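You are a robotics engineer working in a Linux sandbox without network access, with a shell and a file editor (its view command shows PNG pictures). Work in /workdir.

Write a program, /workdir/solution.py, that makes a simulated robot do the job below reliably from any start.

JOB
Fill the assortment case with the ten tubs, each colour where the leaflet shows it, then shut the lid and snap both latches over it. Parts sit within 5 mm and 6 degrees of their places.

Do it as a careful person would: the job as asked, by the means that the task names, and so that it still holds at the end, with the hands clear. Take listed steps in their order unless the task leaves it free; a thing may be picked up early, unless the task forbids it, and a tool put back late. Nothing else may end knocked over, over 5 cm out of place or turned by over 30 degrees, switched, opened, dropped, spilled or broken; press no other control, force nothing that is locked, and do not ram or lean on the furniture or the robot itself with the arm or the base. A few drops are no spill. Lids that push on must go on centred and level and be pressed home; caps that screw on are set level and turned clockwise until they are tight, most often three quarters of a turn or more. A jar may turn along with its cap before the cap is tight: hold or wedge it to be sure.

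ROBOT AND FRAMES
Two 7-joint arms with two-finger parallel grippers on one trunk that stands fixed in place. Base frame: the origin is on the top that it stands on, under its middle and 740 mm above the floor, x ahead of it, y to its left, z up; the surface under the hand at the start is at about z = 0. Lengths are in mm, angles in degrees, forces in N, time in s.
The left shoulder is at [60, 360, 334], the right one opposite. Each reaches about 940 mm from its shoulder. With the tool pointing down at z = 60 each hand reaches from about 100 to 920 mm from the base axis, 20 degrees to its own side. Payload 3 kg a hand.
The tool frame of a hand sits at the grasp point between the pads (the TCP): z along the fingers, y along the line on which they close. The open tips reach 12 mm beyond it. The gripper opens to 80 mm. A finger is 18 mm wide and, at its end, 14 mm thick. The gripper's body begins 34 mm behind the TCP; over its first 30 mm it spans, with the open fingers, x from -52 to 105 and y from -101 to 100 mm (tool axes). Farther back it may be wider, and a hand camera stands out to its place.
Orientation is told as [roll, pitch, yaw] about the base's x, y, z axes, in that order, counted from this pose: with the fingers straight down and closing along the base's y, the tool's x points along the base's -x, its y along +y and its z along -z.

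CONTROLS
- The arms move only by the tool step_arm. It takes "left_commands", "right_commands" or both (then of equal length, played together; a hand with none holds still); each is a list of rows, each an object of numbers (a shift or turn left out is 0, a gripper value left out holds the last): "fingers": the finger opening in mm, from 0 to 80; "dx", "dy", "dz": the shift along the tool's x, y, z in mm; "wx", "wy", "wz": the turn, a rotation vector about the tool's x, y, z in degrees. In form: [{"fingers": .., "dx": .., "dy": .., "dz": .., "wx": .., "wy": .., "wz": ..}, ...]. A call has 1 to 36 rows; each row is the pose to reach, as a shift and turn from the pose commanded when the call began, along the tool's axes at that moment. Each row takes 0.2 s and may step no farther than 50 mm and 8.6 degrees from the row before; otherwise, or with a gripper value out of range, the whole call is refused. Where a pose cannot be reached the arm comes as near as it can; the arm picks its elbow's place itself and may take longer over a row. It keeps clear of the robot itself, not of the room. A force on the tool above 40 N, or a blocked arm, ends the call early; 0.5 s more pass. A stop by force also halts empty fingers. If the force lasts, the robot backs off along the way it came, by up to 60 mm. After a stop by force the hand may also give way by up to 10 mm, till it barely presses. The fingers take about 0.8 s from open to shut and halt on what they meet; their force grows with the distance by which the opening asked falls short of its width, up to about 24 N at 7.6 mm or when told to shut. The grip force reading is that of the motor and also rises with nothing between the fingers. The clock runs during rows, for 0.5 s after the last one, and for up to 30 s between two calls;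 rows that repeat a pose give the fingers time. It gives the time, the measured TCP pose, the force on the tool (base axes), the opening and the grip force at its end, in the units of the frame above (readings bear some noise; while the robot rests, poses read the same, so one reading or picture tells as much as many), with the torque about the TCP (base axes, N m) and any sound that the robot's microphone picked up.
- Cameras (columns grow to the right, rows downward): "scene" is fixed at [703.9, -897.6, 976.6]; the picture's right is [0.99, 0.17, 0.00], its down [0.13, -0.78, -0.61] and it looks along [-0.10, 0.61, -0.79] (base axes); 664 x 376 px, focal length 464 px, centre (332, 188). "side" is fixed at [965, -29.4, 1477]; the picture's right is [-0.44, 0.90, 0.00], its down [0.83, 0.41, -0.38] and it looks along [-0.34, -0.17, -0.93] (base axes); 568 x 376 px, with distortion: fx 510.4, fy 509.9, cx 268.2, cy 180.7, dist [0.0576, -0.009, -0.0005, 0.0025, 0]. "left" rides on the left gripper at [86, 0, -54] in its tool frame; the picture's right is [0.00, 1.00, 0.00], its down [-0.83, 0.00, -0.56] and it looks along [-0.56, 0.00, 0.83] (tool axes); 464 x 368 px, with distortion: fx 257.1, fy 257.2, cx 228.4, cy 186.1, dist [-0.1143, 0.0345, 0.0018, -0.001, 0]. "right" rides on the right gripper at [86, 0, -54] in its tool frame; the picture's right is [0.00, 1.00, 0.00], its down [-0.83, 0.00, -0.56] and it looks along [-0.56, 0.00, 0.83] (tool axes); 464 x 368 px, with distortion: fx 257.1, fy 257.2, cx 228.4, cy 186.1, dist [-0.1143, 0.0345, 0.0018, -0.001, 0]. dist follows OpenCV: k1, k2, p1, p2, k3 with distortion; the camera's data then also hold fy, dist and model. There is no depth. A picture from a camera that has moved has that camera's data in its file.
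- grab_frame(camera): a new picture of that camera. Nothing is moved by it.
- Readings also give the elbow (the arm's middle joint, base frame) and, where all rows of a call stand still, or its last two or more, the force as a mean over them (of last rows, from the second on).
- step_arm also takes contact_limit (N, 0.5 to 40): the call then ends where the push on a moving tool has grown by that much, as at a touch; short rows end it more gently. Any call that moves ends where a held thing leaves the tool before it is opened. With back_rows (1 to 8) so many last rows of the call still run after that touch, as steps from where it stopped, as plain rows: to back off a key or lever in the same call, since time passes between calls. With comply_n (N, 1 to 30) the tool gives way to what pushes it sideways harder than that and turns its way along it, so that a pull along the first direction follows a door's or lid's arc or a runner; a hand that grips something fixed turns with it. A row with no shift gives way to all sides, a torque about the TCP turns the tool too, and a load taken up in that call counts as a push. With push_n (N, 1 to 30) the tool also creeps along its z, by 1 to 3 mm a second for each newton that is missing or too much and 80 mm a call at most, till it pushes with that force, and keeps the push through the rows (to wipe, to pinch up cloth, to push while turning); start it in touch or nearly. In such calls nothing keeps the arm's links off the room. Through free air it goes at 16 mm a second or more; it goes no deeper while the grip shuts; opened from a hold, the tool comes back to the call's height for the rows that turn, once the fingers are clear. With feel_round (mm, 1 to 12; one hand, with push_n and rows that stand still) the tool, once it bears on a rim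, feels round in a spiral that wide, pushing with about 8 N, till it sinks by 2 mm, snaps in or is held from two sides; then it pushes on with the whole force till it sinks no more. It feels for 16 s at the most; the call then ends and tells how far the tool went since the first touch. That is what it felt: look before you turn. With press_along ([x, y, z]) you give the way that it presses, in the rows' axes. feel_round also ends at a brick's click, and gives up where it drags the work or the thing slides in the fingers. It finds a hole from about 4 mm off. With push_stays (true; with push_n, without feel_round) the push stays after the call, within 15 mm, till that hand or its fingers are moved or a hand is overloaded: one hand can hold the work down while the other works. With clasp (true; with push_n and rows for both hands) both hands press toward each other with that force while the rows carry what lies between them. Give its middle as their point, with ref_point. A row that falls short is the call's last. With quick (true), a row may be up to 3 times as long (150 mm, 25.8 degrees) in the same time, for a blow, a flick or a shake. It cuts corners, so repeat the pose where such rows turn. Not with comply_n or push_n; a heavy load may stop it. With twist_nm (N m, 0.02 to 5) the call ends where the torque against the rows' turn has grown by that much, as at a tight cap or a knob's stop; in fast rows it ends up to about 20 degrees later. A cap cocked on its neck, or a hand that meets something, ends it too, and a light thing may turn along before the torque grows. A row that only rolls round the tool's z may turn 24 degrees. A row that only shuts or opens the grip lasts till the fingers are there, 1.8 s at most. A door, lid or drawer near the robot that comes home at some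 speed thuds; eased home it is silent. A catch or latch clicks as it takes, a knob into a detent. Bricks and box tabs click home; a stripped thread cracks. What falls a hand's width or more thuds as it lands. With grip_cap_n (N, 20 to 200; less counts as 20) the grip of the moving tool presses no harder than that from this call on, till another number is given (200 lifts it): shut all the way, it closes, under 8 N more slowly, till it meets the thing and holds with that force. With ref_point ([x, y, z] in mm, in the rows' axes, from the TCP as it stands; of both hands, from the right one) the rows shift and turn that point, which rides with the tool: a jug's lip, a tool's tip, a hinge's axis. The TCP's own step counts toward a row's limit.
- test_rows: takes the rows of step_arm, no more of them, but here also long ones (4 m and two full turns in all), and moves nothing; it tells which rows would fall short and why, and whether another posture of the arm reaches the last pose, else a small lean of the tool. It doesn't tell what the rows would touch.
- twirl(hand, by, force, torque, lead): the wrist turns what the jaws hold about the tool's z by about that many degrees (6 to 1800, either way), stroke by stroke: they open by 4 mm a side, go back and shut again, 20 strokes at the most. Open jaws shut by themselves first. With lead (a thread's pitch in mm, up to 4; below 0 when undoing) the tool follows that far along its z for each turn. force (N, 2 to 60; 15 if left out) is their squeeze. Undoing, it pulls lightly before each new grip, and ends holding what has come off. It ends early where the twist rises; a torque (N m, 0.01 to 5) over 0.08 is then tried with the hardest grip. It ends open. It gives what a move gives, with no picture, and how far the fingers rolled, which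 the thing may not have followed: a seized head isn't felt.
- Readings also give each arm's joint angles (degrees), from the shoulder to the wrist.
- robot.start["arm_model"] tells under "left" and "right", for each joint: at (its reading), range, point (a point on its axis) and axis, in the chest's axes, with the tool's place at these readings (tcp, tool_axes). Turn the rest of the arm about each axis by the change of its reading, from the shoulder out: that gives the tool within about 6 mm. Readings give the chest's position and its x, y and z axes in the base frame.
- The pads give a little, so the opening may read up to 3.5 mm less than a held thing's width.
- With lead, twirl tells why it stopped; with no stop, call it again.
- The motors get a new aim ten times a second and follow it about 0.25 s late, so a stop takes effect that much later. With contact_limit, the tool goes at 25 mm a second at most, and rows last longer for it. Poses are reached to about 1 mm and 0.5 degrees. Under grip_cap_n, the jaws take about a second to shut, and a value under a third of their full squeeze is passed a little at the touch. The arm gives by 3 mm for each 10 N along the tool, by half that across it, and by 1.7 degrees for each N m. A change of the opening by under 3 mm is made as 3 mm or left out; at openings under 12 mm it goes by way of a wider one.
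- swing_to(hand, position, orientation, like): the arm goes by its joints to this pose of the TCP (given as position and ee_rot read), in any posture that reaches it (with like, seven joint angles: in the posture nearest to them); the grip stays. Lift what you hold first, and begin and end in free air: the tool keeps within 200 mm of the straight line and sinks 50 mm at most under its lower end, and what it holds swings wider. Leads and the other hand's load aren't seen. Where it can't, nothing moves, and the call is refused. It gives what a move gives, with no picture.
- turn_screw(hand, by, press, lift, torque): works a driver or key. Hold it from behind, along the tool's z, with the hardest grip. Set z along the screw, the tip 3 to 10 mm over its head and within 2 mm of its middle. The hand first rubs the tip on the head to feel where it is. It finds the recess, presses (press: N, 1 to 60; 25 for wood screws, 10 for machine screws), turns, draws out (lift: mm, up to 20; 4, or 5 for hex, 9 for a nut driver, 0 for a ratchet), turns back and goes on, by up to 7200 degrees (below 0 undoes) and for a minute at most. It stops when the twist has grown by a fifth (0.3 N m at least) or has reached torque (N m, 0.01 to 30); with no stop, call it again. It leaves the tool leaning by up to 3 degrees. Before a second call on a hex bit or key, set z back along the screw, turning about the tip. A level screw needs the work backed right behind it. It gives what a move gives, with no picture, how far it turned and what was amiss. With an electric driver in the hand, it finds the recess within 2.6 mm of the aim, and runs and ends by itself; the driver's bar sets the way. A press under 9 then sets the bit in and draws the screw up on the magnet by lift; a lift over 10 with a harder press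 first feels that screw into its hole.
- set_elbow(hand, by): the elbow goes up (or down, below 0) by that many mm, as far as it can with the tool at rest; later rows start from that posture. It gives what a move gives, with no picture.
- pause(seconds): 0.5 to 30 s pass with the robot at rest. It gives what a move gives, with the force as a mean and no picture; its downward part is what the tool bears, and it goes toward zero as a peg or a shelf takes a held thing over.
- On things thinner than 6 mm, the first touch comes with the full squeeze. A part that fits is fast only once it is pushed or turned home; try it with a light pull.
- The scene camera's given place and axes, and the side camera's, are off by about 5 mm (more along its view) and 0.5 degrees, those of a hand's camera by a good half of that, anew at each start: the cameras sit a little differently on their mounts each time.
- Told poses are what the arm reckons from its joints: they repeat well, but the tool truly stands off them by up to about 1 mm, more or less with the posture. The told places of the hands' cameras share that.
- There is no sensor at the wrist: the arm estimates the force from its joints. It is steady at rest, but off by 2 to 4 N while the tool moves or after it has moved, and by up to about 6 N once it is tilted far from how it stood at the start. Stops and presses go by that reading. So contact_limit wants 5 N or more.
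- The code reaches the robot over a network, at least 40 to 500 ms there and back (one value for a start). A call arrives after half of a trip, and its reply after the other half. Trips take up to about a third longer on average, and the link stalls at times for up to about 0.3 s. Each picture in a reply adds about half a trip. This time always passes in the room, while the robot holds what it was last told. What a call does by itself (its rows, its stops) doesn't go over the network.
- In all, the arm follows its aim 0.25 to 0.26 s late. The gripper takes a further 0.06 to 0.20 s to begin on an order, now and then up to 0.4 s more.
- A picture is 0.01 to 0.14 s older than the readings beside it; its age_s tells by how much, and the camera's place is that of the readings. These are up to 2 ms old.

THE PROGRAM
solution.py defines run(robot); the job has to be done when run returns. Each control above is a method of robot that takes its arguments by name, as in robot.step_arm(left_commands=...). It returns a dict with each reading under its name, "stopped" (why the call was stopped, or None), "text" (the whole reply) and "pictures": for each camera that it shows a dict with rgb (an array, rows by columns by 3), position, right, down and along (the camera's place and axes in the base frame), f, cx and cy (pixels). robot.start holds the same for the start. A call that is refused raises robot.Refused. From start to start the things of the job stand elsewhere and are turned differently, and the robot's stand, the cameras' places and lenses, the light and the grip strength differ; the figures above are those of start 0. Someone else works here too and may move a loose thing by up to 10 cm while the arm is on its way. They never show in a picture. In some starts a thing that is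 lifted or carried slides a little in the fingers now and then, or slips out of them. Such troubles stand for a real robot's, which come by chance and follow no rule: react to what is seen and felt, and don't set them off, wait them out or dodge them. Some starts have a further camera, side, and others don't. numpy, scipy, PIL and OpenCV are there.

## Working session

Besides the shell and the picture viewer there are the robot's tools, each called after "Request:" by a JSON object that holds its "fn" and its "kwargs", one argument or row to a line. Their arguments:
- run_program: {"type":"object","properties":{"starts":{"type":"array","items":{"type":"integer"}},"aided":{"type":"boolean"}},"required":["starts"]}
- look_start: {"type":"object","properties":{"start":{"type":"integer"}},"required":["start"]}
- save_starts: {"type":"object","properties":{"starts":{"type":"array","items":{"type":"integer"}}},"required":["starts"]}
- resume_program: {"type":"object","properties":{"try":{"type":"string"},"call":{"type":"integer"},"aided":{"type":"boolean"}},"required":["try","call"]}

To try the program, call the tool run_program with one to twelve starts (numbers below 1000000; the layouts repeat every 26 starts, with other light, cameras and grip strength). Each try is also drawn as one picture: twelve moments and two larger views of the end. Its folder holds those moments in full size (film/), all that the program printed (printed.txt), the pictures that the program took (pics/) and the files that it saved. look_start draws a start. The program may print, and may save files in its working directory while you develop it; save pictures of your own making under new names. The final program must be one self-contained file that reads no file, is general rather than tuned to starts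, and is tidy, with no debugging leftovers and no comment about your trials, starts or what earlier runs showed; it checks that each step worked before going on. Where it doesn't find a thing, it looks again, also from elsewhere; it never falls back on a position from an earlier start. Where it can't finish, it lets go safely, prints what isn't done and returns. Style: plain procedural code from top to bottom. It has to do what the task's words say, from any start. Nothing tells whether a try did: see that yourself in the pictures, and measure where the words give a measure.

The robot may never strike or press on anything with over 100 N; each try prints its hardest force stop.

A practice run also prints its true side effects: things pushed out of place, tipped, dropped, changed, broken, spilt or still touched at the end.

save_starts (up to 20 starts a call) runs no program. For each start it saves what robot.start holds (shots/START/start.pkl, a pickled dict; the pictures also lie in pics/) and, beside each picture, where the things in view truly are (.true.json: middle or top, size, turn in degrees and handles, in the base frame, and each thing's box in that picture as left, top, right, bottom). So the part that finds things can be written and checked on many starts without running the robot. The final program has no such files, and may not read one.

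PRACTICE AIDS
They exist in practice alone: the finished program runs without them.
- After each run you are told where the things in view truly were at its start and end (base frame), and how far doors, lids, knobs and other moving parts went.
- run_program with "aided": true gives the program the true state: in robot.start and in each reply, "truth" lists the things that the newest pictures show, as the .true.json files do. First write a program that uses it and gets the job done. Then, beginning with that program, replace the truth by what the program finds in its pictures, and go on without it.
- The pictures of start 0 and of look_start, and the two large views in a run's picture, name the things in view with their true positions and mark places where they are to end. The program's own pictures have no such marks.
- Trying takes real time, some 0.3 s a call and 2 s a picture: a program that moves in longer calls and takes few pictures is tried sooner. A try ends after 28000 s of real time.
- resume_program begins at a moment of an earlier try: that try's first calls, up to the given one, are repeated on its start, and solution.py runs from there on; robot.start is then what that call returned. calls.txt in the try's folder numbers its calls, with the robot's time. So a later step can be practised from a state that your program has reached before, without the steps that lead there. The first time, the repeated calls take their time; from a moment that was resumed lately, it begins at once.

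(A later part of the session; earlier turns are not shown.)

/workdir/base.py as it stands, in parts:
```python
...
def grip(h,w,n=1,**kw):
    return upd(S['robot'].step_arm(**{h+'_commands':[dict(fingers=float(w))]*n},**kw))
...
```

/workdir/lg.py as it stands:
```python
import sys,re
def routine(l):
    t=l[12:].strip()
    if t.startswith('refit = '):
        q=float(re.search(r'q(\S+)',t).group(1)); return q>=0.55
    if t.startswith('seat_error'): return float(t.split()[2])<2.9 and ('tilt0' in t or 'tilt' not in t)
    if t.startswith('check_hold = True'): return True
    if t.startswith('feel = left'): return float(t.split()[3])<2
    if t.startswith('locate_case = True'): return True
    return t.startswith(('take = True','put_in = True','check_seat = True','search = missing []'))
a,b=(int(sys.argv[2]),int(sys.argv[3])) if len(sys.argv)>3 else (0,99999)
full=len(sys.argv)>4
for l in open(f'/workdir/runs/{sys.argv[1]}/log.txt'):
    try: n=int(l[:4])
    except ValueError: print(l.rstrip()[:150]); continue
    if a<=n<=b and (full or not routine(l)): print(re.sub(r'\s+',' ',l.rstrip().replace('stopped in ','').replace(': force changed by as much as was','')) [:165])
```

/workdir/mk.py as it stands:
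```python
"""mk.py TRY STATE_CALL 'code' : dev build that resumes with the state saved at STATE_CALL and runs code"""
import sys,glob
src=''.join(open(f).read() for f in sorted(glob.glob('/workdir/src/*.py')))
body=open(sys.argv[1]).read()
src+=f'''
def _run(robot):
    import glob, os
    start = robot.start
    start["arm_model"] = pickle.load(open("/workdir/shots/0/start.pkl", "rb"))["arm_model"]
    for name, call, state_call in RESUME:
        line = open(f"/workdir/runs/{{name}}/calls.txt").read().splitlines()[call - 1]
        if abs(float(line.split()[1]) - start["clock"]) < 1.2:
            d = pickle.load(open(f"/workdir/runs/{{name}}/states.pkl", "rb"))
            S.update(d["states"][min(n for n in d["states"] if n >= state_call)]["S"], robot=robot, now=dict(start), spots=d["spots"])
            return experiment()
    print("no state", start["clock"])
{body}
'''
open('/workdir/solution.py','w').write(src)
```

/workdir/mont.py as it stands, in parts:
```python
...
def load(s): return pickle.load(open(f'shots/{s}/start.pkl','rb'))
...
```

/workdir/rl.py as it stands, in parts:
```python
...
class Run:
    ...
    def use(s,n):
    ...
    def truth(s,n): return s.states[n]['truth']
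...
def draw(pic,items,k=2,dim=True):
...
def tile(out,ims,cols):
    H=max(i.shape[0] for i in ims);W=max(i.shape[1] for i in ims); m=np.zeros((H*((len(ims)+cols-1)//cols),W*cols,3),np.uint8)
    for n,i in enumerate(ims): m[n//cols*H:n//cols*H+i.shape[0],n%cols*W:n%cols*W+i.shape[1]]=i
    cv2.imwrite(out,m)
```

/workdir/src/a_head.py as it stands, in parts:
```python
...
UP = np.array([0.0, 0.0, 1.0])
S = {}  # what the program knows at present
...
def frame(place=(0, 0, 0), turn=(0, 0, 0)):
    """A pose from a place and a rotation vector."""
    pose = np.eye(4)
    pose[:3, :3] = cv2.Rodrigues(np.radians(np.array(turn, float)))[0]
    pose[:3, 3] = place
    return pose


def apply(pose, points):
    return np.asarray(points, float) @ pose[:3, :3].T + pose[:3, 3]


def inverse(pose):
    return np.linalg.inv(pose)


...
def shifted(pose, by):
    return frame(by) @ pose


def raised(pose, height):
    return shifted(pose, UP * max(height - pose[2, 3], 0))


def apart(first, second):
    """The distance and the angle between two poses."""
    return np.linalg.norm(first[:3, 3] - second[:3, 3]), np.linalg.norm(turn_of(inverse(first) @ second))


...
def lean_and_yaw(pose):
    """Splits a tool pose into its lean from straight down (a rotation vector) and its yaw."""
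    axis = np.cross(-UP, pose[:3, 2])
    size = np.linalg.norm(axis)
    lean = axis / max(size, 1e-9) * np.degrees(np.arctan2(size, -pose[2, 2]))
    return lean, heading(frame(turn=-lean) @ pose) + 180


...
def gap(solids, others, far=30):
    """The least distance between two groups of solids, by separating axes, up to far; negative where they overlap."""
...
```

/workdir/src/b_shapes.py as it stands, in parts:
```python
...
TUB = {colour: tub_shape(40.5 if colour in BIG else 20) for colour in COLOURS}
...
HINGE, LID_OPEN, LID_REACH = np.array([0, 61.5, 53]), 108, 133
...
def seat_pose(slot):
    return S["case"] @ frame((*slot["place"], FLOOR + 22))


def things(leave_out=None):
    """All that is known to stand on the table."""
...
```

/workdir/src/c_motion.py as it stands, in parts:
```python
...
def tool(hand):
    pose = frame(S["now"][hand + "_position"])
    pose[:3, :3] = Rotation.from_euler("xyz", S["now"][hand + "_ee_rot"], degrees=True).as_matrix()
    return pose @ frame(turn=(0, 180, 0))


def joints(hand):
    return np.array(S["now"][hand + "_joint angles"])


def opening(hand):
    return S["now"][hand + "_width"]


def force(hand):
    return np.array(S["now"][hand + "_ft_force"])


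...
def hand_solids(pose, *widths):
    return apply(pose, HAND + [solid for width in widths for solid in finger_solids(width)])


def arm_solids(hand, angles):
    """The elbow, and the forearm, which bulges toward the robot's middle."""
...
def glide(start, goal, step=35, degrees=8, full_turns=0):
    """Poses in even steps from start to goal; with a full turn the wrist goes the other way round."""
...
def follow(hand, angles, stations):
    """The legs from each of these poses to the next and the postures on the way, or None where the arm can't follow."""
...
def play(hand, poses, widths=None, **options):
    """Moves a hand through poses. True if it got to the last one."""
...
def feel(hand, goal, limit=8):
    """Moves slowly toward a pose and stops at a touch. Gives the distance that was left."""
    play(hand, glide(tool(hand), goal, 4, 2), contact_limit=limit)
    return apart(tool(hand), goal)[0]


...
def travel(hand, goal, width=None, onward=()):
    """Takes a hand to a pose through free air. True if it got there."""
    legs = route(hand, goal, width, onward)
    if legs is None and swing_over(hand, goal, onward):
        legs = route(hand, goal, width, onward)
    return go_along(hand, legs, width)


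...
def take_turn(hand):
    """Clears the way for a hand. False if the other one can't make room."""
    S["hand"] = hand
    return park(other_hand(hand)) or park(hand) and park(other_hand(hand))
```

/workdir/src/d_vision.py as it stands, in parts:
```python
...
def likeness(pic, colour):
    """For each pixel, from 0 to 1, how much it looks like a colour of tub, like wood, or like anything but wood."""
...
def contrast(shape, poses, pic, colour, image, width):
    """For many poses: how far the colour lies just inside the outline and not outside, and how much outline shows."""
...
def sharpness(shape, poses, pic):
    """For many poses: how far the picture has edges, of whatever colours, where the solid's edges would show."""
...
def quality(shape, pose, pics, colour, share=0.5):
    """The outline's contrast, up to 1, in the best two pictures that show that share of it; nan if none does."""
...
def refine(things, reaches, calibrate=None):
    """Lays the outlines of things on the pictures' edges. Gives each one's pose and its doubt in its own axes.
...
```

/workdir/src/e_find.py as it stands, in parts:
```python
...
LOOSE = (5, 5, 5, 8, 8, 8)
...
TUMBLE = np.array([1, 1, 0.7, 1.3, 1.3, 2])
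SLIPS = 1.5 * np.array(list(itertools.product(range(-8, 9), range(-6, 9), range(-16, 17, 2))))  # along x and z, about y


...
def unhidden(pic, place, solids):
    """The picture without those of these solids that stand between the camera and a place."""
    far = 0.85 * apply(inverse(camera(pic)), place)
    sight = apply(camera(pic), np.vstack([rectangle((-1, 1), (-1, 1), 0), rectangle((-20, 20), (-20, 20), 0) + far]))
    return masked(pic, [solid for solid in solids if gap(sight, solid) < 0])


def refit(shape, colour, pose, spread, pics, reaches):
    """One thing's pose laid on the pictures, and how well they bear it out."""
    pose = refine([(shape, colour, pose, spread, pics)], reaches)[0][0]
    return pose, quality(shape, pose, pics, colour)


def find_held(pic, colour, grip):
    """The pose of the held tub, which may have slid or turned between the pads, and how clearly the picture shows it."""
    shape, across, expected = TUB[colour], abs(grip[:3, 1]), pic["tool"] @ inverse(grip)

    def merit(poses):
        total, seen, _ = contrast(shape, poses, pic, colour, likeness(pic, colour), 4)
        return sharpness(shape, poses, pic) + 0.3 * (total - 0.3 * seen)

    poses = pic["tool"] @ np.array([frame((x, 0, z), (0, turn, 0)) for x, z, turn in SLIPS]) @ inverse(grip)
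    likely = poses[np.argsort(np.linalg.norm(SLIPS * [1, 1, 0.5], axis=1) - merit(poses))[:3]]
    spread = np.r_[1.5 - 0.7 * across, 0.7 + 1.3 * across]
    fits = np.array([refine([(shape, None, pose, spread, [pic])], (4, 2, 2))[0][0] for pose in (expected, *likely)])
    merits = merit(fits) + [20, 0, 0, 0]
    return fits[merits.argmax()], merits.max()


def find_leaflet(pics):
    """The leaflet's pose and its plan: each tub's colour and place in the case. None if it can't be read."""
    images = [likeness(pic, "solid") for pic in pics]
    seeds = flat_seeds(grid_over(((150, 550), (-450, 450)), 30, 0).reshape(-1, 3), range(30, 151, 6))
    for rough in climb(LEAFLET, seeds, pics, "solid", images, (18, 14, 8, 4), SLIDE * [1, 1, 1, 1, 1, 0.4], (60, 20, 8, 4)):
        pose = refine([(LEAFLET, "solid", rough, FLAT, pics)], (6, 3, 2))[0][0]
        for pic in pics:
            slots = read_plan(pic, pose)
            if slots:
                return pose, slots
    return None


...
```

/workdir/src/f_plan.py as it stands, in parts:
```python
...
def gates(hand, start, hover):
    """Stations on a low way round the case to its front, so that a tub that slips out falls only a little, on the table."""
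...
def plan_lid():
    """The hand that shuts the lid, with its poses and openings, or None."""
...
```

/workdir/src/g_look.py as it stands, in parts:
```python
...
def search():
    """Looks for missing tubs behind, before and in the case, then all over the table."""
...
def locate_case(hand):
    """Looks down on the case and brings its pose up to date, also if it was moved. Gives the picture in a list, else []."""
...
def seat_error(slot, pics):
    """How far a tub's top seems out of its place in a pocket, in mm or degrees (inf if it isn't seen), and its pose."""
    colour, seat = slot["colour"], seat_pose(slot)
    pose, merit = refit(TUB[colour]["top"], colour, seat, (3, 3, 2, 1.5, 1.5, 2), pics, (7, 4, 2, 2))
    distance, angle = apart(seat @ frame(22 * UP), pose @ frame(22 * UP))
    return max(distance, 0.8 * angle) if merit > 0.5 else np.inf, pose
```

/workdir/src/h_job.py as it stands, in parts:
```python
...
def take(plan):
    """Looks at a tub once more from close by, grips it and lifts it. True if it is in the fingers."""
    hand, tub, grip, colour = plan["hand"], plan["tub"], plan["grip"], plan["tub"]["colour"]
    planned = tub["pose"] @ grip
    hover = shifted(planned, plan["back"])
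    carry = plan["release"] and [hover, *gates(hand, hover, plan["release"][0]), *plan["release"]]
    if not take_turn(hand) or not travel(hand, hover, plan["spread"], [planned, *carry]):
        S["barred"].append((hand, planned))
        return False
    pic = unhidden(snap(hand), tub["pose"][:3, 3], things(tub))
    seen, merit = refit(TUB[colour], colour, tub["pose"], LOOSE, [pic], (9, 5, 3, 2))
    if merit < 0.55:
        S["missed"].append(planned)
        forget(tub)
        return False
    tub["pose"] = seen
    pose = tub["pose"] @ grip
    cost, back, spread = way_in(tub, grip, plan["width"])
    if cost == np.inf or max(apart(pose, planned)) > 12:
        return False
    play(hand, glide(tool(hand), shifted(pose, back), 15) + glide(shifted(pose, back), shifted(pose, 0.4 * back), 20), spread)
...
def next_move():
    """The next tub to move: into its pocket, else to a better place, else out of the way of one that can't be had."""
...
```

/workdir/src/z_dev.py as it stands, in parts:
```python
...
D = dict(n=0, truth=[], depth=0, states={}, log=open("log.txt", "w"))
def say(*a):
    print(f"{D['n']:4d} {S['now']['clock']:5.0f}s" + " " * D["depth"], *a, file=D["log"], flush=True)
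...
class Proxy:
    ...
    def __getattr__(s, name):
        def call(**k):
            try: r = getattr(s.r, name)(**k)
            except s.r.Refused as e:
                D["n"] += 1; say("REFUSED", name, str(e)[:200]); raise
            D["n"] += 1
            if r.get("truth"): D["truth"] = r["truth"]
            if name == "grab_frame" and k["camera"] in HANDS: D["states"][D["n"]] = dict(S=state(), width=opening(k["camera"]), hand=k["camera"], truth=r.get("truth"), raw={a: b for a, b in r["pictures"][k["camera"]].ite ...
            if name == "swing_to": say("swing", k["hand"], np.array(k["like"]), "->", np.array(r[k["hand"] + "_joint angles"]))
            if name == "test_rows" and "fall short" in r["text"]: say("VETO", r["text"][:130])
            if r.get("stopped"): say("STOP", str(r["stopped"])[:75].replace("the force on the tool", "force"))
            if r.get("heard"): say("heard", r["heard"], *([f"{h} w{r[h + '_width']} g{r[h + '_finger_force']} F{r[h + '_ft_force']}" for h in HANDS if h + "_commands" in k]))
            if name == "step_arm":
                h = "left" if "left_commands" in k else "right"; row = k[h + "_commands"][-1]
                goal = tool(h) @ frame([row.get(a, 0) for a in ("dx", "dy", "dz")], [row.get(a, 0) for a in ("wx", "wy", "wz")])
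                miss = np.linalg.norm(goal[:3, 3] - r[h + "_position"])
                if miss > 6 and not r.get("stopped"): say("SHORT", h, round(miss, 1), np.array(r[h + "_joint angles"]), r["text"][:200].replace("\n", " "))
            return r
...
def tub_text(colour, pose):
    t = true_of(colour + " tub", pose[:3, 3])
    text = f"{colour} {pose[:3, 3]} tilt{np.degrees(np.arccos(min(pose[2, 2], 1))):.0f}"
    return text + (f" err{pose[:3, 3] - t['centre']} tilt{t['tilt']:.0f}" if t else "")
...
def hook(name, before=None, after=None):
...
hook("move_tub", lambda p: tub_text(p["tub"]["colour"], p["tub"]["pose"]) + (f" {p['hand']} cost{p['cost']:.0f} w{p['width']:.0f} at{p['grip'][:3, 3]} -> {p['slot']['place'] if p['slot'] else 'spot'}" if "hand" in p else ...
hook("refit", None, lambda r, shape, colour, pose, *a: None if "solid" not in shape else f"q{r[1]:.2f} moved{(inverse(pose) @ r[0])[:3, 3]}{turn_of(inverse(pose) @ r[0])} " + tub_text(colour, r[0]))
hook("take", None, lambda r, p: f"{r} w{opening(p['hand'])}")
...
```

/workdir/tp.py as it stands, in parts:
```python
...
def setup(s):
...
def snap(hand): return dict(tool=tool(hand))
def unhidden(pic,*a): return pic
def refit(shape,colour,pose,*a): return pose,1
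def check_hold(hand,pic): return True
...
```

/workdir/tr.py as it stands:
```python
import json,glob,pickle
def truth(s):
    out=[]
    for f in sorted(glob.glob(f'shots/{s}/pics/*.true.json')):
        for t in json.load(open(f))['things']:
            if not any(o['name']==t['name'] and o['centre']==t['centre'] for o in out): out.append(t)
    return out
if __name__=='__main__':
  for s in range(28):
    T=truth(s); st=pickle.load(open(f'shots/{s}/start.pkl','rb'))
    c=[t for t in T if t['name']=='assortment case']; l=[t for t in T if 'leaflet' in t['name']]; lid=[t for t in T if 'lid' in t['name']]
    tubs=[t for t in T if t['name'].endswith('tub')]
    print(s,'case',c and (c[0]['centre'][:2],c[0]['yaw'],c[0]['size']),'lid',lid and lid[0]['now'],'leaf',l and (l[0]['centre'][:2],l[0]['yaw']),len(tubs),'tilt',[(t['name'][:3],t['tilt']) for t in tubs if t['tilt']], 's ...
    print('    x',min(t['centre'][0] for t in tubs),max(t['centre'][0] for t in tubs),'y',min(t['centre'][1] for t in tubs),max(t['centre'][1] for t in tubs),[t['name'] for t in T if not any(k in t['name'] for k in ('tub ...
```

View /workdir/v/a.png

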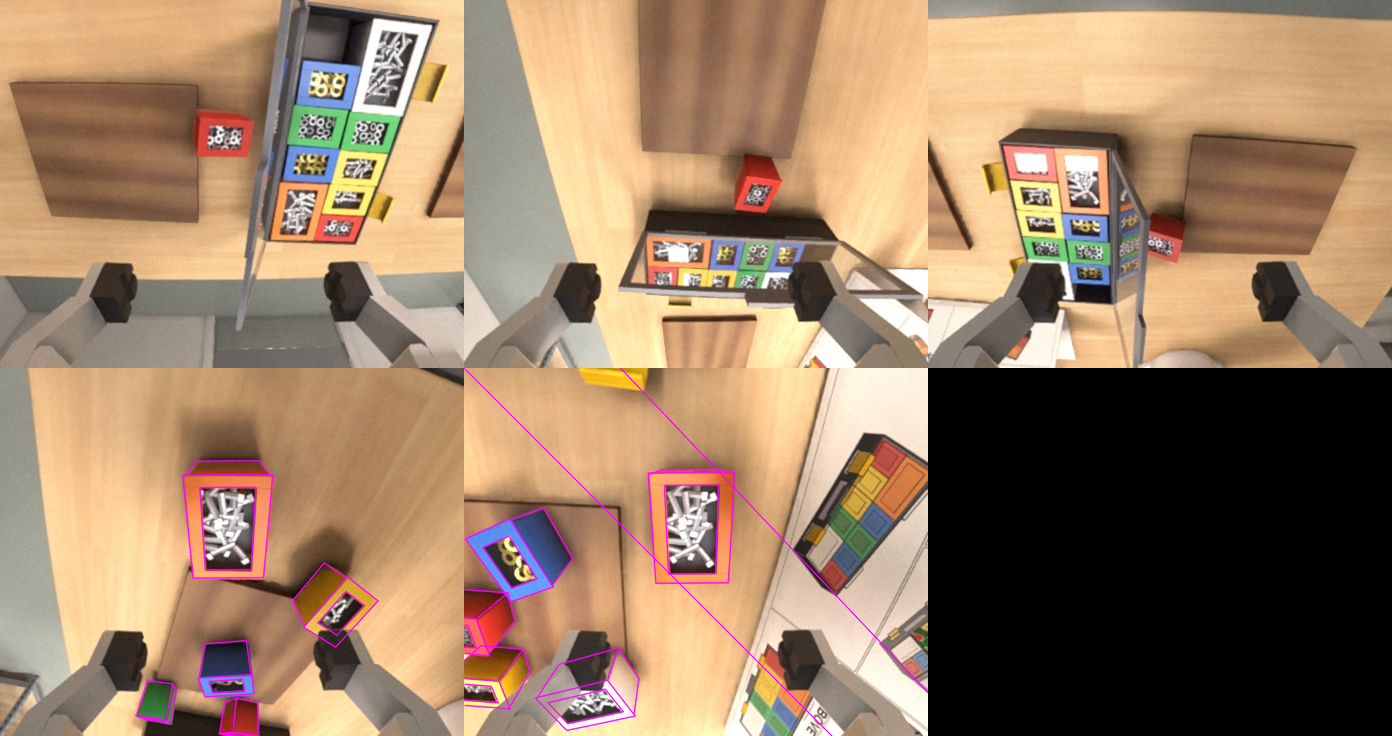

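```bash
cd /workdir && cat > a_.py <<'E'
exec(open('tp.py').read().split("if __name__")[0])
V=1
setup(7)
d=pickle.load(open('runs/028_start59/states.pkl','rb'))
st=d['states'][min(n for n in d['states'] if n>=453)]['S']
S.update(st); S['spots']=d['spots']; S['barred']=[]
S['tubs']=d['states'][449]['S']['tubs']
T=[t for t in d['states'][449]['truth'] if t['name']=='red tub' and t['tilt']>5][0]; print(T)
# tub from a state that holds it
for n in sorted(d['states']):
    tb=[t for t in d['states'][n]['S']['tubs'] if t['colour']=='red' and t['pose'][1,3]<-300]
    if tb: tub=tb[0]
S['tubs']=[tub]; tub['sure']=True
p=next_move(); print(p['hand'],p['cost'],p['back'])
hand=p['hand']; planned=tub['pose']@p['grip']; hover=shifted(planned,p['back'])
carry=[hover,*gates(hand,hover,p['release'][0]),*p['release']]
for q in [planned]+carry: print(q[:3,3],lean_and_yaw(q))
print(travel(hand,hover,p['spread'],[planned,*carry]), joints(hand))
legs,chain=follow(hand,joints(hand),[tool(hand),hover,planned,*carry])
print([round(gap(arm_solids(hand,a),things())) for a in chain])
body=list(hand_solids(np.eye(4),80,p['spread']))
print([round(gap(apply(q,body),things()),1) for q in [hover]+glide(hover,raised(hover,360),20,5)])
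E
python3 a_.py
```

```text
{'name': 'red tub', 'centre': [478.0, -308.0, 28.0], 'size': [40.0, 55.0, 44.0], 'yaw': 172.0, 'tilt': 16, 'foot_top_z': [-1.0, 57.0]}
right 30.37087060222886 [ -4.8 -35.9  93.2]
[ 477.6 -311.4   52.6] (array([21.1, -2.8,  0. ]), np.float64(81.8603735328276))
[ 472.8 -347.3  145.8] (array([21.1, -2.8,  0. ]), np.float64(81.8603735328276))
[396.  -71.3 113.5] (array([-37.9,   2.9,   0. ]), np.float64(265.64152891901296))
[ 386.7 -194.   113.5] (array([-37.9,   2.9,   0. ]), np.float64(265.64152891901296))
[ 386.7 -194.    77. ] (array([-37.9,   2.9,   0. ]), np.float64(265.64152891901296))
False [ 17.1 -27.7 -21.5 142.5  12.8  62.1 -90. ]
[30, 30, 30, 30, 30, 30, 30, 30, 30, 30, 30, 30, 30, 30, 30, 30, 30, 30, 30, 30, 30, 30, 30, 30, 30, 30, 30, 30, 30, 30, 30, 30, 30, 30, 30, 30, 30, 30, 4, 4, 4, 5, 5, -5, -15]
[30, 30, 30, 30, 30, 30, 30, 30, 30, 30, 30, 30]
```

```bash
cd /workdir && python3 - <<'E'
import glob,re,numpy as np
out=[]
for f in sorted(glob.glob('runs/017_*/log.txt')+glob.glob('runs/02[58]_*/log.txt')):
    if '025_start52' in f: continue
    for l in open(f):
        m=re.search(r'refit = q(\S+) moved\[(.*?)\]\[(.*?)\] (\w+) .*err\[(.*?)\]',l)
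        if m:
            v=lambda s:np.array(s.split(),float)
            out.append((float(m[1]),m[4],np.linalg.norm(v(m[2])),np.linalg.norm(v(m[3])),np.linalg.norm(v(m[5])),f[5:16],l[:4]))
print(len(out))
for o in sorted(out,key=lambda o:(o[0] if o[0]==o[0] else -1))[:34]: print('%.2f %s moved %.1f %.1f err %.1f %s %s'%o)
print('bad with high q'); 
for o in out:
    if o[4]>4.5 and o[0]>=.55: print('%.2f %s moved %.1f %.1f err %.1f %s %s'%o)
E
```

```text
497
0.15 orange moved 12.0 9.4 err 54.2 017_start45   88
0.36 orange moved 7.3 3.8 err 7.1 017_start44  203
0.43 orange moved 11.5 3.8 err 11.3 017_start44  104
0.49 orange moved 12.2 4.2 err 12.1 017_start44  154
0.53 orange moved 2.5 1.0 err 3.3 028_start59   61
0.54 orange moved 0.2 1.8 err 1.0 028_start59  105
0.60 green moved 2.4 7.3 err 3.1 017_start41  211
0.66 green moved 1.1 1.9 err 2.5 017_start45  584
0.66 orange moved 1.0 0.3 err 1.4 028_start52   58
0.69 red moved 1.7 3.2 err 0.6 017_start44  387
0.69 green moved 5.3 4.4 err 4.4 017_start45  551
0.70 yellow moved 1.9 2.1 err 1.4 017_start45  269
0.70 red moved 1.5 5.0 err 1.7 017_start45  334
0.71 red moved 1.5 4.3 err 1.9 017_start37  124
0.71 orange moved 1.8 1.4 err 2.1 017_start40   71
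0.71 yellow moved 1.7 0.7 err 0.7 017_start40  219
0.71 orange moved 3.8 2.5 err 4.6 017_start42   91
0.71 orange moved 1.2 1.9 err 1.6 017_start46   58
0.72 red moved 3.7 9.9 err 3.2 017_start40  275
0.72 orange moved 2.0 0.9 err 1.6 017_start44  338
0.73 orange moved 1.2 0.8 err 1.7 017_start35  101
0.74 orange moved 1.7 1.1 err 1.7 017_start39  100
0.74 yellow moved 4.6 4.5 err 3.5 017_start44  437
0.74 yellow moved 5.7 1.7 err 1.6 017_start45  584
0.74 green moved 3.3 4.4 err 2.3 017_start45  584
0.75 red moved 2.7 2.7 err 1.7 017_start39  181
0.75 red moved 0.8 3.0 err 1.3 017_start41  289
0.76 yellow moved 1.3 2.8 err 1.1 017_start42  357
0.76 red moved 0.9 3.4 err 1.0 017_start43  235
0.77 yellow moved 2.8 2.5 err 0.6 017_start38  443
0.77 red moved 2.5 3.3 err 1.7 017_start43  128
0.77 red moved 2.0 1.8 err 2.0 017_start44  597
0.77 yellow moved 5.3 2.5 err 1.7 017_start45  584
0.78 red moved 2.6 5.3 err 2.3 017_start38  156
bad with high q
1.00 blue moved 6.5 5.6 err 6.7 017_start36  346
0.87 green moved 4.3 7.1 err 4.6 017_start40  421
0.71 orange moved 3.8 2.5 err 4.6 017_start42   91
0.79 orange moved 6.1 3.0 err 6.4 017_start44  229
0.83 blue moved 3.7 5.5 err 4.7 025_start55  347
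```

```bash
cd /workdir && cat > x5.py <<'E'
from rl import *
import re
res=[]
for f in sorted(glob.glob('runs/017_*/log.txt')+glob.glob('runs/02[58]_*/log.txt')):
    if '025_start52' in f: continue
    r=Run(f.split('/')[1]); L=open(f).read().splitlines()
    for i,l in enumerate(L):
        m=re.search(r'refit = q(\S+) moved\[(.*?)\]\[(.*?)\] (\w+) \[(.*?)\]',l)
        if not m or int(l[:4]) not in r.states: continue
        n=int(l[:4]); r.use(n); c=m[4]; at=np.array(m[5].split(),float)
        tubs=[t for t in S['tubs'] if t['colour']==c and np.linalg.norm(t['pose'][:3,3]-at)<25]
        tr=[t for t in r.truth(n) if t['name']==c+' tub']
        if not tubs or not tr: continue
        tub=tubs[0]; t=min(tr,key=lambda t:np.linalg.norm(t['centre']-at))
        pic=unhidden(r.pic(n),tub['pose'][:3,3],things(tub)); sh=TUB[c]
        A=refine([(sh,c,tub['pose'],LOOSE,[pic])],(9,5,3,2))[0][0]
        B=refine([(sh,None,A,(3,3,3,4,4,4),[pic])],(3,2,2))[0][0]
        C=refine([(sh,None,tub['pose'],LOOSE,[pic])],(7,4,2,2))[0][0]
        P=np.array([tub['pose'],A,B,C]); tot,seen,_=contrast(sh,P,pic,c,likeness(pic,c),3)
        res.append(dict(run=f[5:16],n=n,c=c,err=P[:,:3,3]-t['centre'],sharp=sharpness(sh,P,pic),tot=tot,seen=seen,q=[quality(sh,p,[pic],c) for p in P],tilt=[np.degrees(np.arccos(min(1,p[2,2])))-t['tilt'] for p in P]))
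pickle.dump(res,open('v/x5.pkl','wb'))
E
python3 x5.py; python3 - <<'E'
import pickle,numpy as np
np.set_printoptions(suppress=True,linewidth=200,precision=1)
R=pickle.load(open('/workdir/v/x5.pkl','rb')); print(len(R))
e=np.array([np.linalg.norm(r['err'],axis=1) for r in R]); ok=e[:,0]<20
m=np.array([r['sharp']+0.3*(r['tot']-0.3*r['seen']) for r in R]); pick=m[:,1:].argmax(1)+1
E=np.c_[e,e[np.arange(len(e)),pick]][ok]
print(np.percentile(E,[50,90,98,100],axis=0)); T=abs(np.array([r['tilt'] for r in R]))[ok]; print(np.percentile(T,[50,90,98,100],axis=0))
for r,a,b in zip(R,e,m):
    if a[1:].max()>4.6 or np.nanmin(r['q'][1:])<0.56: print(r['run'],r['n'],r['c'],a,r['sharp'].round(),(np.array(r['q'])*100).round())
print(np.percentile([r['sharp'][2] for r in R],[0,1,5,50]))
E
```

```text
289
[[ 1.   1.5  1.4  1.4  1.4]
 [ 1.8  3.1  2.9  2.6  2.9]
 [ 2.4  4.4  4.4  3.5  4.1]
 [ 6.3 12.1  8.2  4.3  6.5]]
[[0.8 0.6 0.7 0.7]
 [1.9 2.1 1.7 1.7]
 [3.8 3.5 3.3 4.1]
 [8.6 7.7 5.8 6.4]]
017_start36 346 blue [1.5 6.7 6.2 3.1] [166. 176. 176. 191.] [ 83. 100.  96.  87.]
017_start44 104 orange [ 0.7 11.3  7.7  2.9] [114.  79.  74. 112.] [45. 43. 37. 32.]
017_start44 154 orange [ 0.9 12.1  8.2  2.7] [112.  78.  76. 113.] [32. 47. 34. 33.]
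017_start44 203 orange [0.8 7.1 6.1 2.5] [114.  81.  79. 113.] [46. 36. 34. 36.]
017_start44 229 orange [0.8 6.5 5.7 3.5] [123. 127. 131. 128.] [58. 79. 77. 53.]
017_start44 246 orange [0.9 1.5 1.4 1.2] [114. 101. 101. 114.] [80. 83. 82. 54.]
017_start45 88 orange [53.5 54.  53.6 55.2] [ 2. 15. 31. 56.] [ 6. 15. 15. 10.]
025_start55 347 blue [1.7 4.7 4.9 2.5] [176. 164. 164. 180.] [83. 83. 81. 84.]
028_start59 61 orange [1.3 3.3 1.5 1.5] [230. 239. 242. 242.] [52. 53. 53. 53.]
028_start59 105 orange [0.9 1.  0.7 1.7] [210. 217. 219. 220.] [56. 54. 54. 51.]
[ 31.   78.3 149.1 175.1]
```

```bash
cd /workdir && python3 - <<'E'
def sub(p,a,b):
    s=open(p).read(); assert s.count(a)==1,(p,a,s.count(a)); open(p,'w').write(s.replace(a,b))
s=open('src/e_find.py').read()
old=s[s.index('def find_held('):s.index('def find_leaflet(')]
sub('src/e_find.py',old,'''def find_near(pic, colour, expected, moves, about, spread):
    """A tub's pose where it is expected or after one of some moves in the axes of about, and how clearly it shows."""
    shape, poses = TUB[colour], np.tile(np.eye(4), (len(moves), 1, 1))

    def merit(poses):
        total, seen, _ = contrast(shape, poses, pic, colour, likeness(pic, colour), 4)
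        return sharpness(shape, poses, pic) + 0.3 * (total - 0.3 * seen)

    poses[:, :3, :3], poses[:, :3, 3] = Rotation.from_rotvec(moves[:, 3:], degrees=True).as_matrix(), moves[:, :3]
    poses = about @ poses @ inverse(about) @ expected
    likely = poses[np.argsort(np.linalg.norm(moves * np.repeat((1, 0.5), 3), axis=1) - merit(poses))[:3]]
    fits = np.array([refine([(shape, None, pose, spread, [pic])], (4, 2, 2))[0][0] for pose in (expected, *likely)])
    merits = merit(fits) + [20, 0, 0, 0]
    return fits[merits.argmax()], merits.max()


def find_held(pic, colour, grip):
    """The pose of the held tub, which may have slid or turned between the pads, and how clearly it shows."""
    across = abs(grip[:3, 1])
    return find_near(pic, colour, pic["tool"] @ inverse(grip), SLIPS, pic["tool"], np.r_[1.5 - 0.7 * across, 0.7 + 1.3 * across])


def find_again(pic, tub):
    """The pose of a known tub, which may have been shoved a little, or None if it is seen to be gone."""
    pose, merit = find_near(pic, tub["colour"], tub["pose"], SHOVES, frame(tub["pose"][:3, 3]), (1, 1, 0.6, 1.5, 1.5, 2))
    return None if merit / 500 + quality(TUB[tub["colour"]], pose, [pic], tub["colour"]) < 0.62 else pose


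''')
sub('src/e_find.py','''SLIPS = 1.5 * np.array(list(itertools.product(range(-8, 9), range(-6, 9), range(-16, 17, 2))))  # along x and z, about y
''','''SLIPS = 1.5 * np.array(list(itertools.product(range(-8, 9), [0], range(-6, 9), [0], range(-16, 17, 2), [0])))
SHOVES = 2.5 * np.array(list(itertools.product(range(-9, 10), range(-9, 10), [0], [0], [0], range(-8, 9, 2))))
''')
E
cat > x5.py <<'E'
from rl import *
import re
res=[]; rng=np.random.default_rng(0); part=int(sys.argv[1])
for f in sorted(glob.glob('runs/017_*/log.txt')+glob.glob('runs/02[58]_*/log.txt'))[part::2]:
    if '025_start52' in f: continue
    r=Run(f.split('/')[1]); L=open(f).read().splitlines()
    for i,l in enumerate(L):
        m=re.search(r'refit = q(\S+) moved\[(.*?)\]\[(.*?)\] (\w+) \[(.*?)\]',l)
        if not m or int(l[:4]) not in r.states: continue
        n=int(l[:4]); r.use(n); c=m[4]; at=np.array(m[5].split(),float)
        tubs=[t for t in S['tubs'] if t['colour']==c and np.linalg.norm(t['pose'][:3,3]-at)<25]
        tr=[t for t in r.truth(n) if t['name']==c+' tub']
        if not tubs or not tr: continue
        tub=tubs[0]; t=min(tr,key=lambda t:np.linalg.norm(t['centre']-at))
        pic=unhidden(r.pic(n),tub['pose'][:3,3],things(tub)); sh=TUB[c]; row=[]
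        for d in (0,rng.uniform(5,22),rng.uniform(25,90)):
            a=rng.uniform(0,7); P=tub['pose'].copy(); P[:3,:3]=frame(turn=(0,0,rng.uniform(-15,15)*(d>0)))[:3,:3]@P[:3,:3]; P[:2,3]+=d*np.cos(a),d*np.sin(a)
            t0=time.time(); pose,merit=find_near(pic,c,P,SHOVES,frame(P[:3,3]),(1,1,.6,1.5,1.5,2))
            row.append((d,np.linalg.norm(pose[:3,3]-t['centre']),merit,quality(sh,pose,[pic],c),time.time()-t0))
        res.append((f[5:16],n,c,np.array(row)))
pickle.dump(res,open(f'v/x5_{part}.pkl','wb'))
E
(OMP_NUM_THREADS=1 python3 x5.py 0 & OMP_NUM_THREADS=1 python3 x5.py 1; wait); python3 - <<'E'
import pickle,numpy as np
np.set_printoptions(suppress=True,linewidth=200,precision=2)
R=sum((pickle.load(open(f'/workdir/v/x5_{p}.pkl','rb')) for p in (0,1)),[]); A=np.array([r[3] for r in R])
for k in range(3):
    a=A[:,k]; good=a[:,1]<5; sc=a[:,2]/500+a[:,3]
    print(k,'good',good.sum(),'of',len(a),'err',np.percentile(a[good,1],[50,90,100]),'score good',np.nanpercentile(sc[good],[0,1,5,50]),'bad',np.nanpercentile(sc[~good],[50,75,90,100]),'nan',np.isnan(sc).sum(),'t',a[:,4].mean())
for r in R:
    a=r[3][0]
    if a[1]>4 or a[2]/500+a[3]<1: print(r[:3],a)
E
```

```text
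0 good 288 of 289 err [1.16 1.86 4.24] score good [0.76 0.83 1.37 1.55] bad [0.36 0.36 0.36 0.36] nan 0 t 0.11690592353319214
1 good 287 of 289 err [1.21 1.9  4.29] score good [0.74 0.84 1.33 1.51] bad [0.69 0.98 1.15 1.26] nan 0 t 0.11330314326038822
2 good 26 of 289 err [1.66 2.58 4.23] score good [0.76 0.81 1.   1.49] bad [0.17 0.33 0.52 0.99] nan 11 t 0.1142695552337541
('017_start45', 88, 'orange') [  0.    26.39 100.28   0.16   0.15]
('017_start44', 104, 'orange') [  0.     1.15 168.44   0.44   0.11]
('017_start44', 154, 'orange') [  0.     1.14 170.65   0.42   0.11]
('017_start44', 203, 'orange') [  0.     0.93 168.62   0.48   0.13]
('017_start44', 229, 'orange') [  0.     1.78 174.49   0.48   0.11]
('025_start55', 281, 'blue') [  0.     4.24 282.62   1.     0.12]
```

```bash
cd /workdir && python3 - <<'E'
def sub(p,a,b):
    s=open(p).read(); assert s.count(a)==1,(p,a,s.count(a)); open(p,'w').write(s.replace(a,b))
sub('src/e_find.py','''return None if merit / 500 + quality(TUB[tub["colour"]], pose, [pic], tub["colour"]) < 0.62 else pose''','''return pose if merit / 500 + quality(TUB[tub["colour"]], pose, [pic], tub["colour"]) > 0.64 else None''')
sub('src/e_find.py','''or None if it is seen to be gone."""''','''or None if the picture doesn't show it there."""''')
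s=open('src/e_find.py').read()
sub('src/e_find.py',s[s.index('def refit('):s.index('def find_near(')],'')
sub('src/g_look.py','''    colour, seat = slot["colour"], seat_pose(slot)
    pose, merit = refit(TUB[colour]["top"], colour, seat, (3, 3, 2, 1.5, 1.5, 2), pics, (7, 4, 2, 2))
    distance, angle = apart(seat @ frame(22 * UP), pose @ frame(22 * UP))
    return max(distance, 0.8 * angle) if merit > 0.5 else np.inf, pose''','''    colour, top, seat = slot["colour"], TUB[slot["colour"]]["top"], seat_pose(slot)
    pose = refine([(top, colour, seat, (3, 3, 2, 1.5, 1.5, 2), pics)], (7, 4, 2, 2))[0][0]
    distance, angle = apart(seat @ frame(22 * UP), pose @ frame(22 * UP))
    return max(distance, 0.8 * angle) if quality(top, pose, pics, colour) > 0.5 else np.inf, pose''')
sub('src/h_job.py','''    carry = plan["release"] and [hover, *gates(hand, hover, plan["release"][0]), *plan["release"]]
    if not take_turn(hand) or not travel(hand, hover, plan["spread"], [planned, *carry]):
        S["barred"].append((hand, planned))
        return False
    pic = unhidden(snap(hand), tub["pose"][:3, 3], things(tub))
    seen, merit = refit(TUB[colour], colour, tub["pose"], LOOSE, [pic], (9, 5, 3, 2))
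    if merit < 0.55:
''','''    onward = plan["release"] and [hover, *gates(hand, hover, plan["release"][0]), *plan["release"]]
    if not take_turn(hand) or not any(travel(hand, hover, plan["spread"], [planned, *rest]) for rest in (onward, [])):
        S["barred"].append((hand, planned))
        S["missed"].append(planned)
        return False
    seen = find_again(unhidden(snap(hand), tub["pose"][:3, 3], things(tub)), tub)
    if seen is None:
''')
s=open('src/z_dev.py').read()
a=s.index('hook("refit"'); b=s.index('\n',a)
open('src/z_dev.py','w').write(s[:a]+'''hook("find_again", None, lambda r, pic, tub: f"GONE q{D['q']:.2f}" if r is None else f"q{D['q']:.2f} moved{np.array(apart(r, tub['pose']))} " + tub_text(tub["colour"], r))'''+s[b:])
sub('src/z_dev.py','if miss > 6 and not','if miss > (13 if S["lid"] == 0 else 6) and not')
sub('lg.py',"if t.startswith('refit = '):","if t.startswith(('refit = ','find_again = q')):")
sub('tp.py','def refit(shape,colour,pose,*a): return pose,1',"def find_again(pic,tub): return tub['pose']")
E
grep -n "refit" src/*.py; sed -i 's/^print(travel.*/move_tub(p); print(S["slots"][5]); sys.exit()/' a_.py; python3 a_.py | tail -2
```

```text
[ 386.7 -194.   113.5] (array([-37.9,   2.9,   0. ]), np.float64(265.64152891901296))
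[ 386.7 -194.    77. ] (array([-37.9,   2.9,   0. ]), np.float64(265.64152891901296))Traceback (most recent call last):
  File "/workdir/a_.py", line 18, in <module>
    move_tub(p); print(S["slots"][5]); sys.exit()
    ~~~~~~~~^^^
  File "<string>", line 61, in move_tub
  File "src/h_job.py", line 179, in move_tub
    carry(hand, slot)
    ~~~~~^^^^^^^^^^^^
TypeError: 'list' object is not callable
```

```bash
cd /workdir && sed -i 's/^carry=/cr=/; s/\[planned\]+carry/[planned]+cr/' a_.py && python3 a_.py | tail -2 | cut -c1-250; python3 - <<'E'
from rl import *
r=Run('028_start52')
ks=[k for k in r.states if 103<k<108]+[k for k in r.states if 193<k<198]+[k for k in r.states if 347<k<352]
print(ks); ims=[]
for k in ks:
    r.use(k); p=r.pic(k); ims.append(draw(p,[],1,False))
tile('v/a.png',ims,3)
E
```

```text
[ 386.7 -194.    77. ] (array([-37.9,   2.9,   0. ]), np.float64(265.64152891901296))
  red r c30 w40 in32 sw1/0 z270;{'colour': 'yellow', 'place': array([-20.5, -28. ]), 'filled': np.True_, 'checks': 1}
[104, 107, 194, 197, 348, 351]
```

View /workdir/v/a.png

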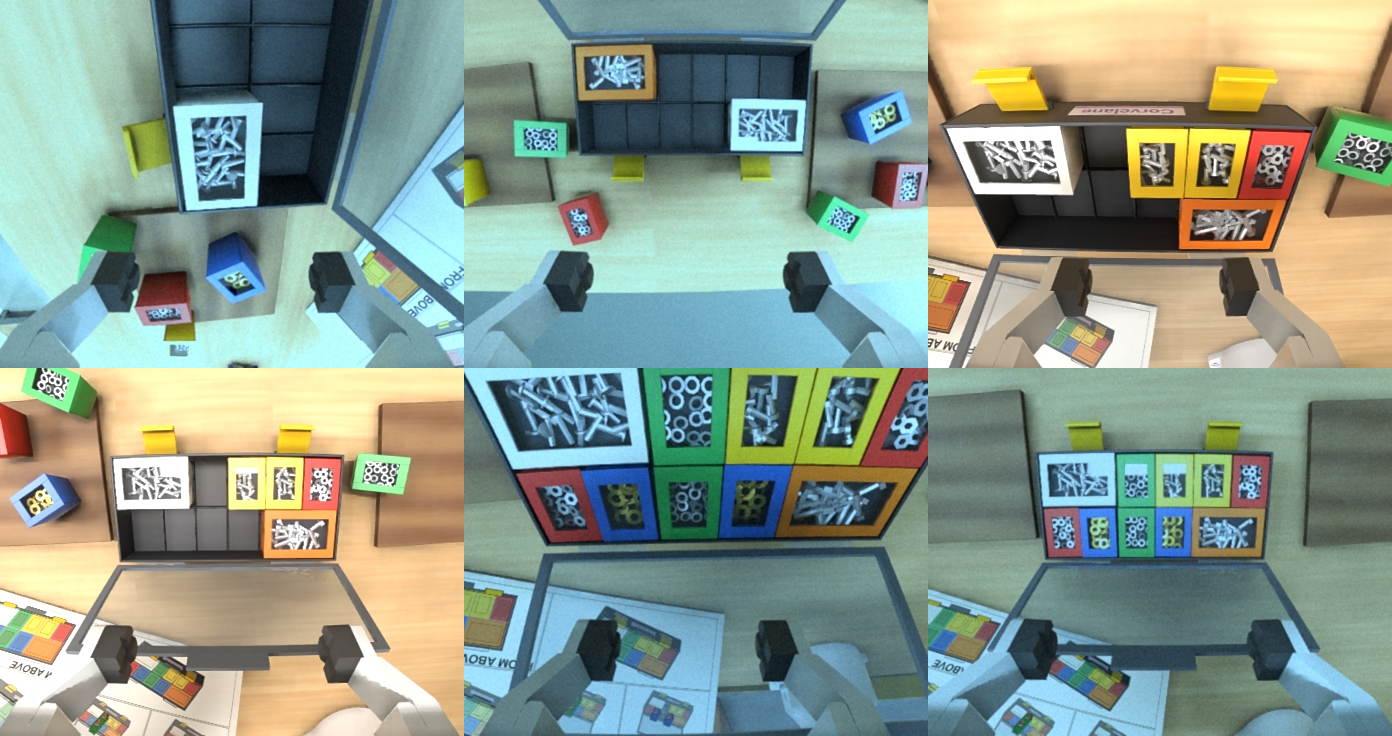

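```bash
cd /workdir && sed -n 371,382p runs/028_start52/calls.txt | tr '\n' ';'; python3 - <<'E'
from rl import *
r=Run('028_start52'); print([k for k in r.states if 365<k<400]); print([t for t in r.truth(370) if 'lid' in t['name']])
E
cat > ex3.py <<'E'
RESUME=[("028_start52",370,370)]
def experiment():
    S["slots"]=[dict(s,filled=True) for s in S["slots"]]
    locate_case("right")
    hand, poses, widths = plan_lid()
    travel(hand, shifted(poses[0], 50 * UP), widths[0], poses); feel(hand, poses[0])
    cuts=[0,12,18,22,25,29,33,37,41,45,49,53,57,61,68]
    angles=np.interp(np.arange(68), (0, 5, 11, 17, 23, 28, 67), (LID_OPEN, 80, 40, 15, 6, 3, -4))
    for a,b in zip(cuts,cuts[1:]):
        S["heard"]=""
        play(hand,poses[a:b],widths[a:b]); snap(hand)
        t=[t for t in D["truth"] if "lid" in t["name"]]
        say(round(angles[b-1],1), t and {k:v for k,v in t[0].items() if k not in("name","size","box")}, opening(hand), force(hand), S["heard"])
E
python3 mk.py ex3.py
```

```text
371 511.9 s test_rows;372 515.1 s step_arm;373 515.2 s grab_frame;374 516.2 s test_rows;375 519.6 s step_arm;376 523.0 s step_arm;377 530.8 s step_arm;378 538.2 s step_arm;379 539.8 s step_arm;380 540.8 s step_arm;381 542.9 s step_arm;382 544.2 s step_arm;[367, 370, 373, 386, 398]
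[{'name': 'case lid', 'centre': [386.0, -156.0, 113.0], 'moves': 'turns', 'axis': [-0.03, -1.0, 0.0], 'pivot': [406.0, -156.0, 53.0], 'now': 108.0, 'shut_open': [0.0, 108.0]}]
```

Request:
{"fn": "resume_program", "kwargs": {
  "try": "028_start52",
  "call": 370,
  "aided": true
}}

```text
start 52: the program ran to its end; ended at 549 s after 34 calls; force stops 0; side effects: none; picture: runs/029_start52/film.png
truly, at the start (base frame, mm): assortment case middle [470.0, -158.0, 26.0], turned 88.0 degrees; red tub middle [606.0, -300.0, 22.0], turned 103.0 degrees; yellow tub middle [551.0, -456.0, 34.0], turned 92.0 degrees; yellow tub middle [566.0, 190.0, 34.0], turned -10.0 degrees; green tub middle [503.0, -336.0, 30.0], turned -6.0 degrees; white tub middle [472.0, 145.0, 34.0], turned 90.0 degrees; orange tub middle [481.0, -551.0, 34.0], turned 87.0 degrees; blue tub middle [569.0, -546.0, 34.0], turned -89.0 degrees; green tub middle [607.0, 19.0, 34.0], turned -27.0 degrees; blue tub middle [488.0, 56.0, 34.0], turned 26.0 degrees; red tub middle [568.0, 100.0, 34.0], turned 90.0 degrees; right case latch middle [548.0, -85.0, 35.0], turned to 65.0 degrees (shut 0.0, open 65.0); right tub board middle [520.0, 100.0, 6.0], turned 90.0 degrees; case lid middle [386.0, -156.0, 113.0], turned to 108.0 degrees (shut 0.0, open 108.0); left case latch middle [543.0, -235.0, 35.0], turned to 65.0 degrees (shut 0.0, open 65.0); left tub board middle [503.0, -458.0, 6.0], turned 92.0 degrees
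truly, at the end (base frame, mm): assortment case middle [471.0, -158.0, 26.0], turned 88.0 degrees; red tub middle [492.0, -262.0, 28.0], turned 88.0 degrees; yellow tub middle [493.0, -221.0, 28.0], turned 88.0 degrees; yellow tub middle [494.0, -180.0, 28.0], turned -91.0 degrees; green tub middle [441.0, -136.0, 28.0], turned 88.0 degrees; white tub middle [499.0, -77.0, 28.0], turned 88.0 degrees; orange tub middle [437.0, -239.0, 28.0], turned -92.0 degrees; blue tub middle [439.0, -178.0, 28.0], turned -92.0 degrees; green tub middle [496.0, -139.0, 28.0], turned -92.0 degrees; blue tub middle [440.0, -95.0, 28.0], turned 89.0 degrees; red tub middle [442.0, -55.0, 28.0], turned 89.0 degrees; case lid middle [470.0, -158.0, 53.0], turned to -0.0 degrees (shut 0.0, open 108.0); left case latch middle [543.0, -235.0, 35.0], turned to 65.0 degrees (shut 0.0, open 65.0); right case latch middle [548.0, -85.0, 35.0], turned to 65.0 degrees (shut 0.0, open 65.0); right tub board middle [520.0, 100.0, 6.0], turned 90.0 degrees; left tub board middle [503.0, -458.0, 6.0], turned 92.0 degrees
truly, parts that move: right case latch turns from 0 (shut) to 65 (open) degrees: 65 at the start, 65 to 65 on the way, 65 at the end; case lid turns from 0 (shut) to 108 (open) degrees: 108 at the start, 0 to 108 on the way, -0 at the end; left case latch turns from 0 (shut) to 65 (open) degrees: 65 at the start, 65 to 65 on the way, 65 at the end
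```

```bash
cd /workdir && sed -E "s/\{'centre.*'now'://; s/, 'shut_open[^}]*\}//" runs/029_start52/log.txt | cut -c1-110; sed -n 371,382p runs/028_start52/calls.txt >/dev/null; grep -n -A1 -B3 thud runs/028_start52/log.txt | cut -c1-100
```

```text
   3   514s locate_case = True q0.68 case [ 469.1 -157.8] 88.1 err[ 0.2 -0.8] 0.1
   6   522s feel = left 0.6 F[0.8 0.8 1.3]
   8   525s 40.0  40.5 33.7 [ 0.9  0.5 -0.7] 
  10   527s 15.0  15.3 47.9 [-0.8  3.2  0.1] 
  12   529s 9.0  9.5 47.9 [ 0.4  2.5 -1.3] 
  14   530s 5.4  5.8 47.9 [ 0.8  0.3 -0.4] 
  16   532s 3.0  3.4 47.9 [-1.4  1.6 -1.2] 
  18   534s 2.3  2.2 47.9 [ 0.6  0.5 -1. ] 
  20   536s 1.6  2.2 47.9 [ 0.5  0.5 -1. ] 
  22   538s 0.8  0.9 48.1 [ 2.7  2.5 -0.5] 
  24   539s 0.1  0.0 47.9 [ 0.2  2.8 -0.4] 
  26   541s -0.6  0.0 47.9 [ 1.4  2.7 -0.4] 
  28   543s -1.3  -0.0 47.7 [0.4 2.5 0.5] 
  30   545s -2.0  -0.0 47.7 [1.  2.7 0.3] 
  32   546s -2.7  -0.0 47.7 [ 0.7  3.8 -0.7] 
  34   549s -4.0  -0.0 47.7 [ 0.6  3.8 -0.3] 
149- 370   511s all_seated = True
150- 373   515s  locate_case = True q0.64 case [ 469. -158.] 88.2 err[-0.1 -0.7] 0.2
151- 376   523s  feel = left 0.4 F[ 0.4 -1.6  1.8]
152: 378   531s  heard thud right w49.1 g0.0 F[-1.5, 1.6, 1.1]
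153- 381   541s    STOP stopped in row 8 (right hand): force changed by as much as 
```

```bash
cd /workdir && sed -i 's/np.interp(np.arange(68), (0, 5, 11, 17, 23, 28, 67), (LID_OPEN, 80, 40, 15, 6, 3, -4))/np.interp(np.arange(52), (0, 5, 11, 17, 23, 51), (LID_OPEN, 80, 40, 15, 7, -4))/' src/f_plan.py && cat src/*.py > solution.py && python3 - <<'E'
import ast,builtins
src=open('/workdir/solution.py').read(); t=ast.parse(src)
defined=set(dir(builtins))
for n in ast.walk(t):
    if isinstance(n,(ast.FunctionDef,ast.ClassDef)): defined.add(n.name)
    if isinstance(n,ast.arg): defined.add(n.arg)
    if isinstance(n,ast.Name) and isinstance(n.ctx,ast.Store): defined.add(n.id)
    if isinstance(n,(ast.Import,ast.ImportFrom)): defined|={a.asname or a.name for a in n.names}
    if isinstance(n,ast.ExceptHandler) and n.name: defined.add(n.name)
print({n.id for n in ast.walk(t) if isinstance(n,ast.Name)}-defined)
import os; os.chdir('/tmp'); exec(src); print('loads')
E
```

```text
set()
loads
```

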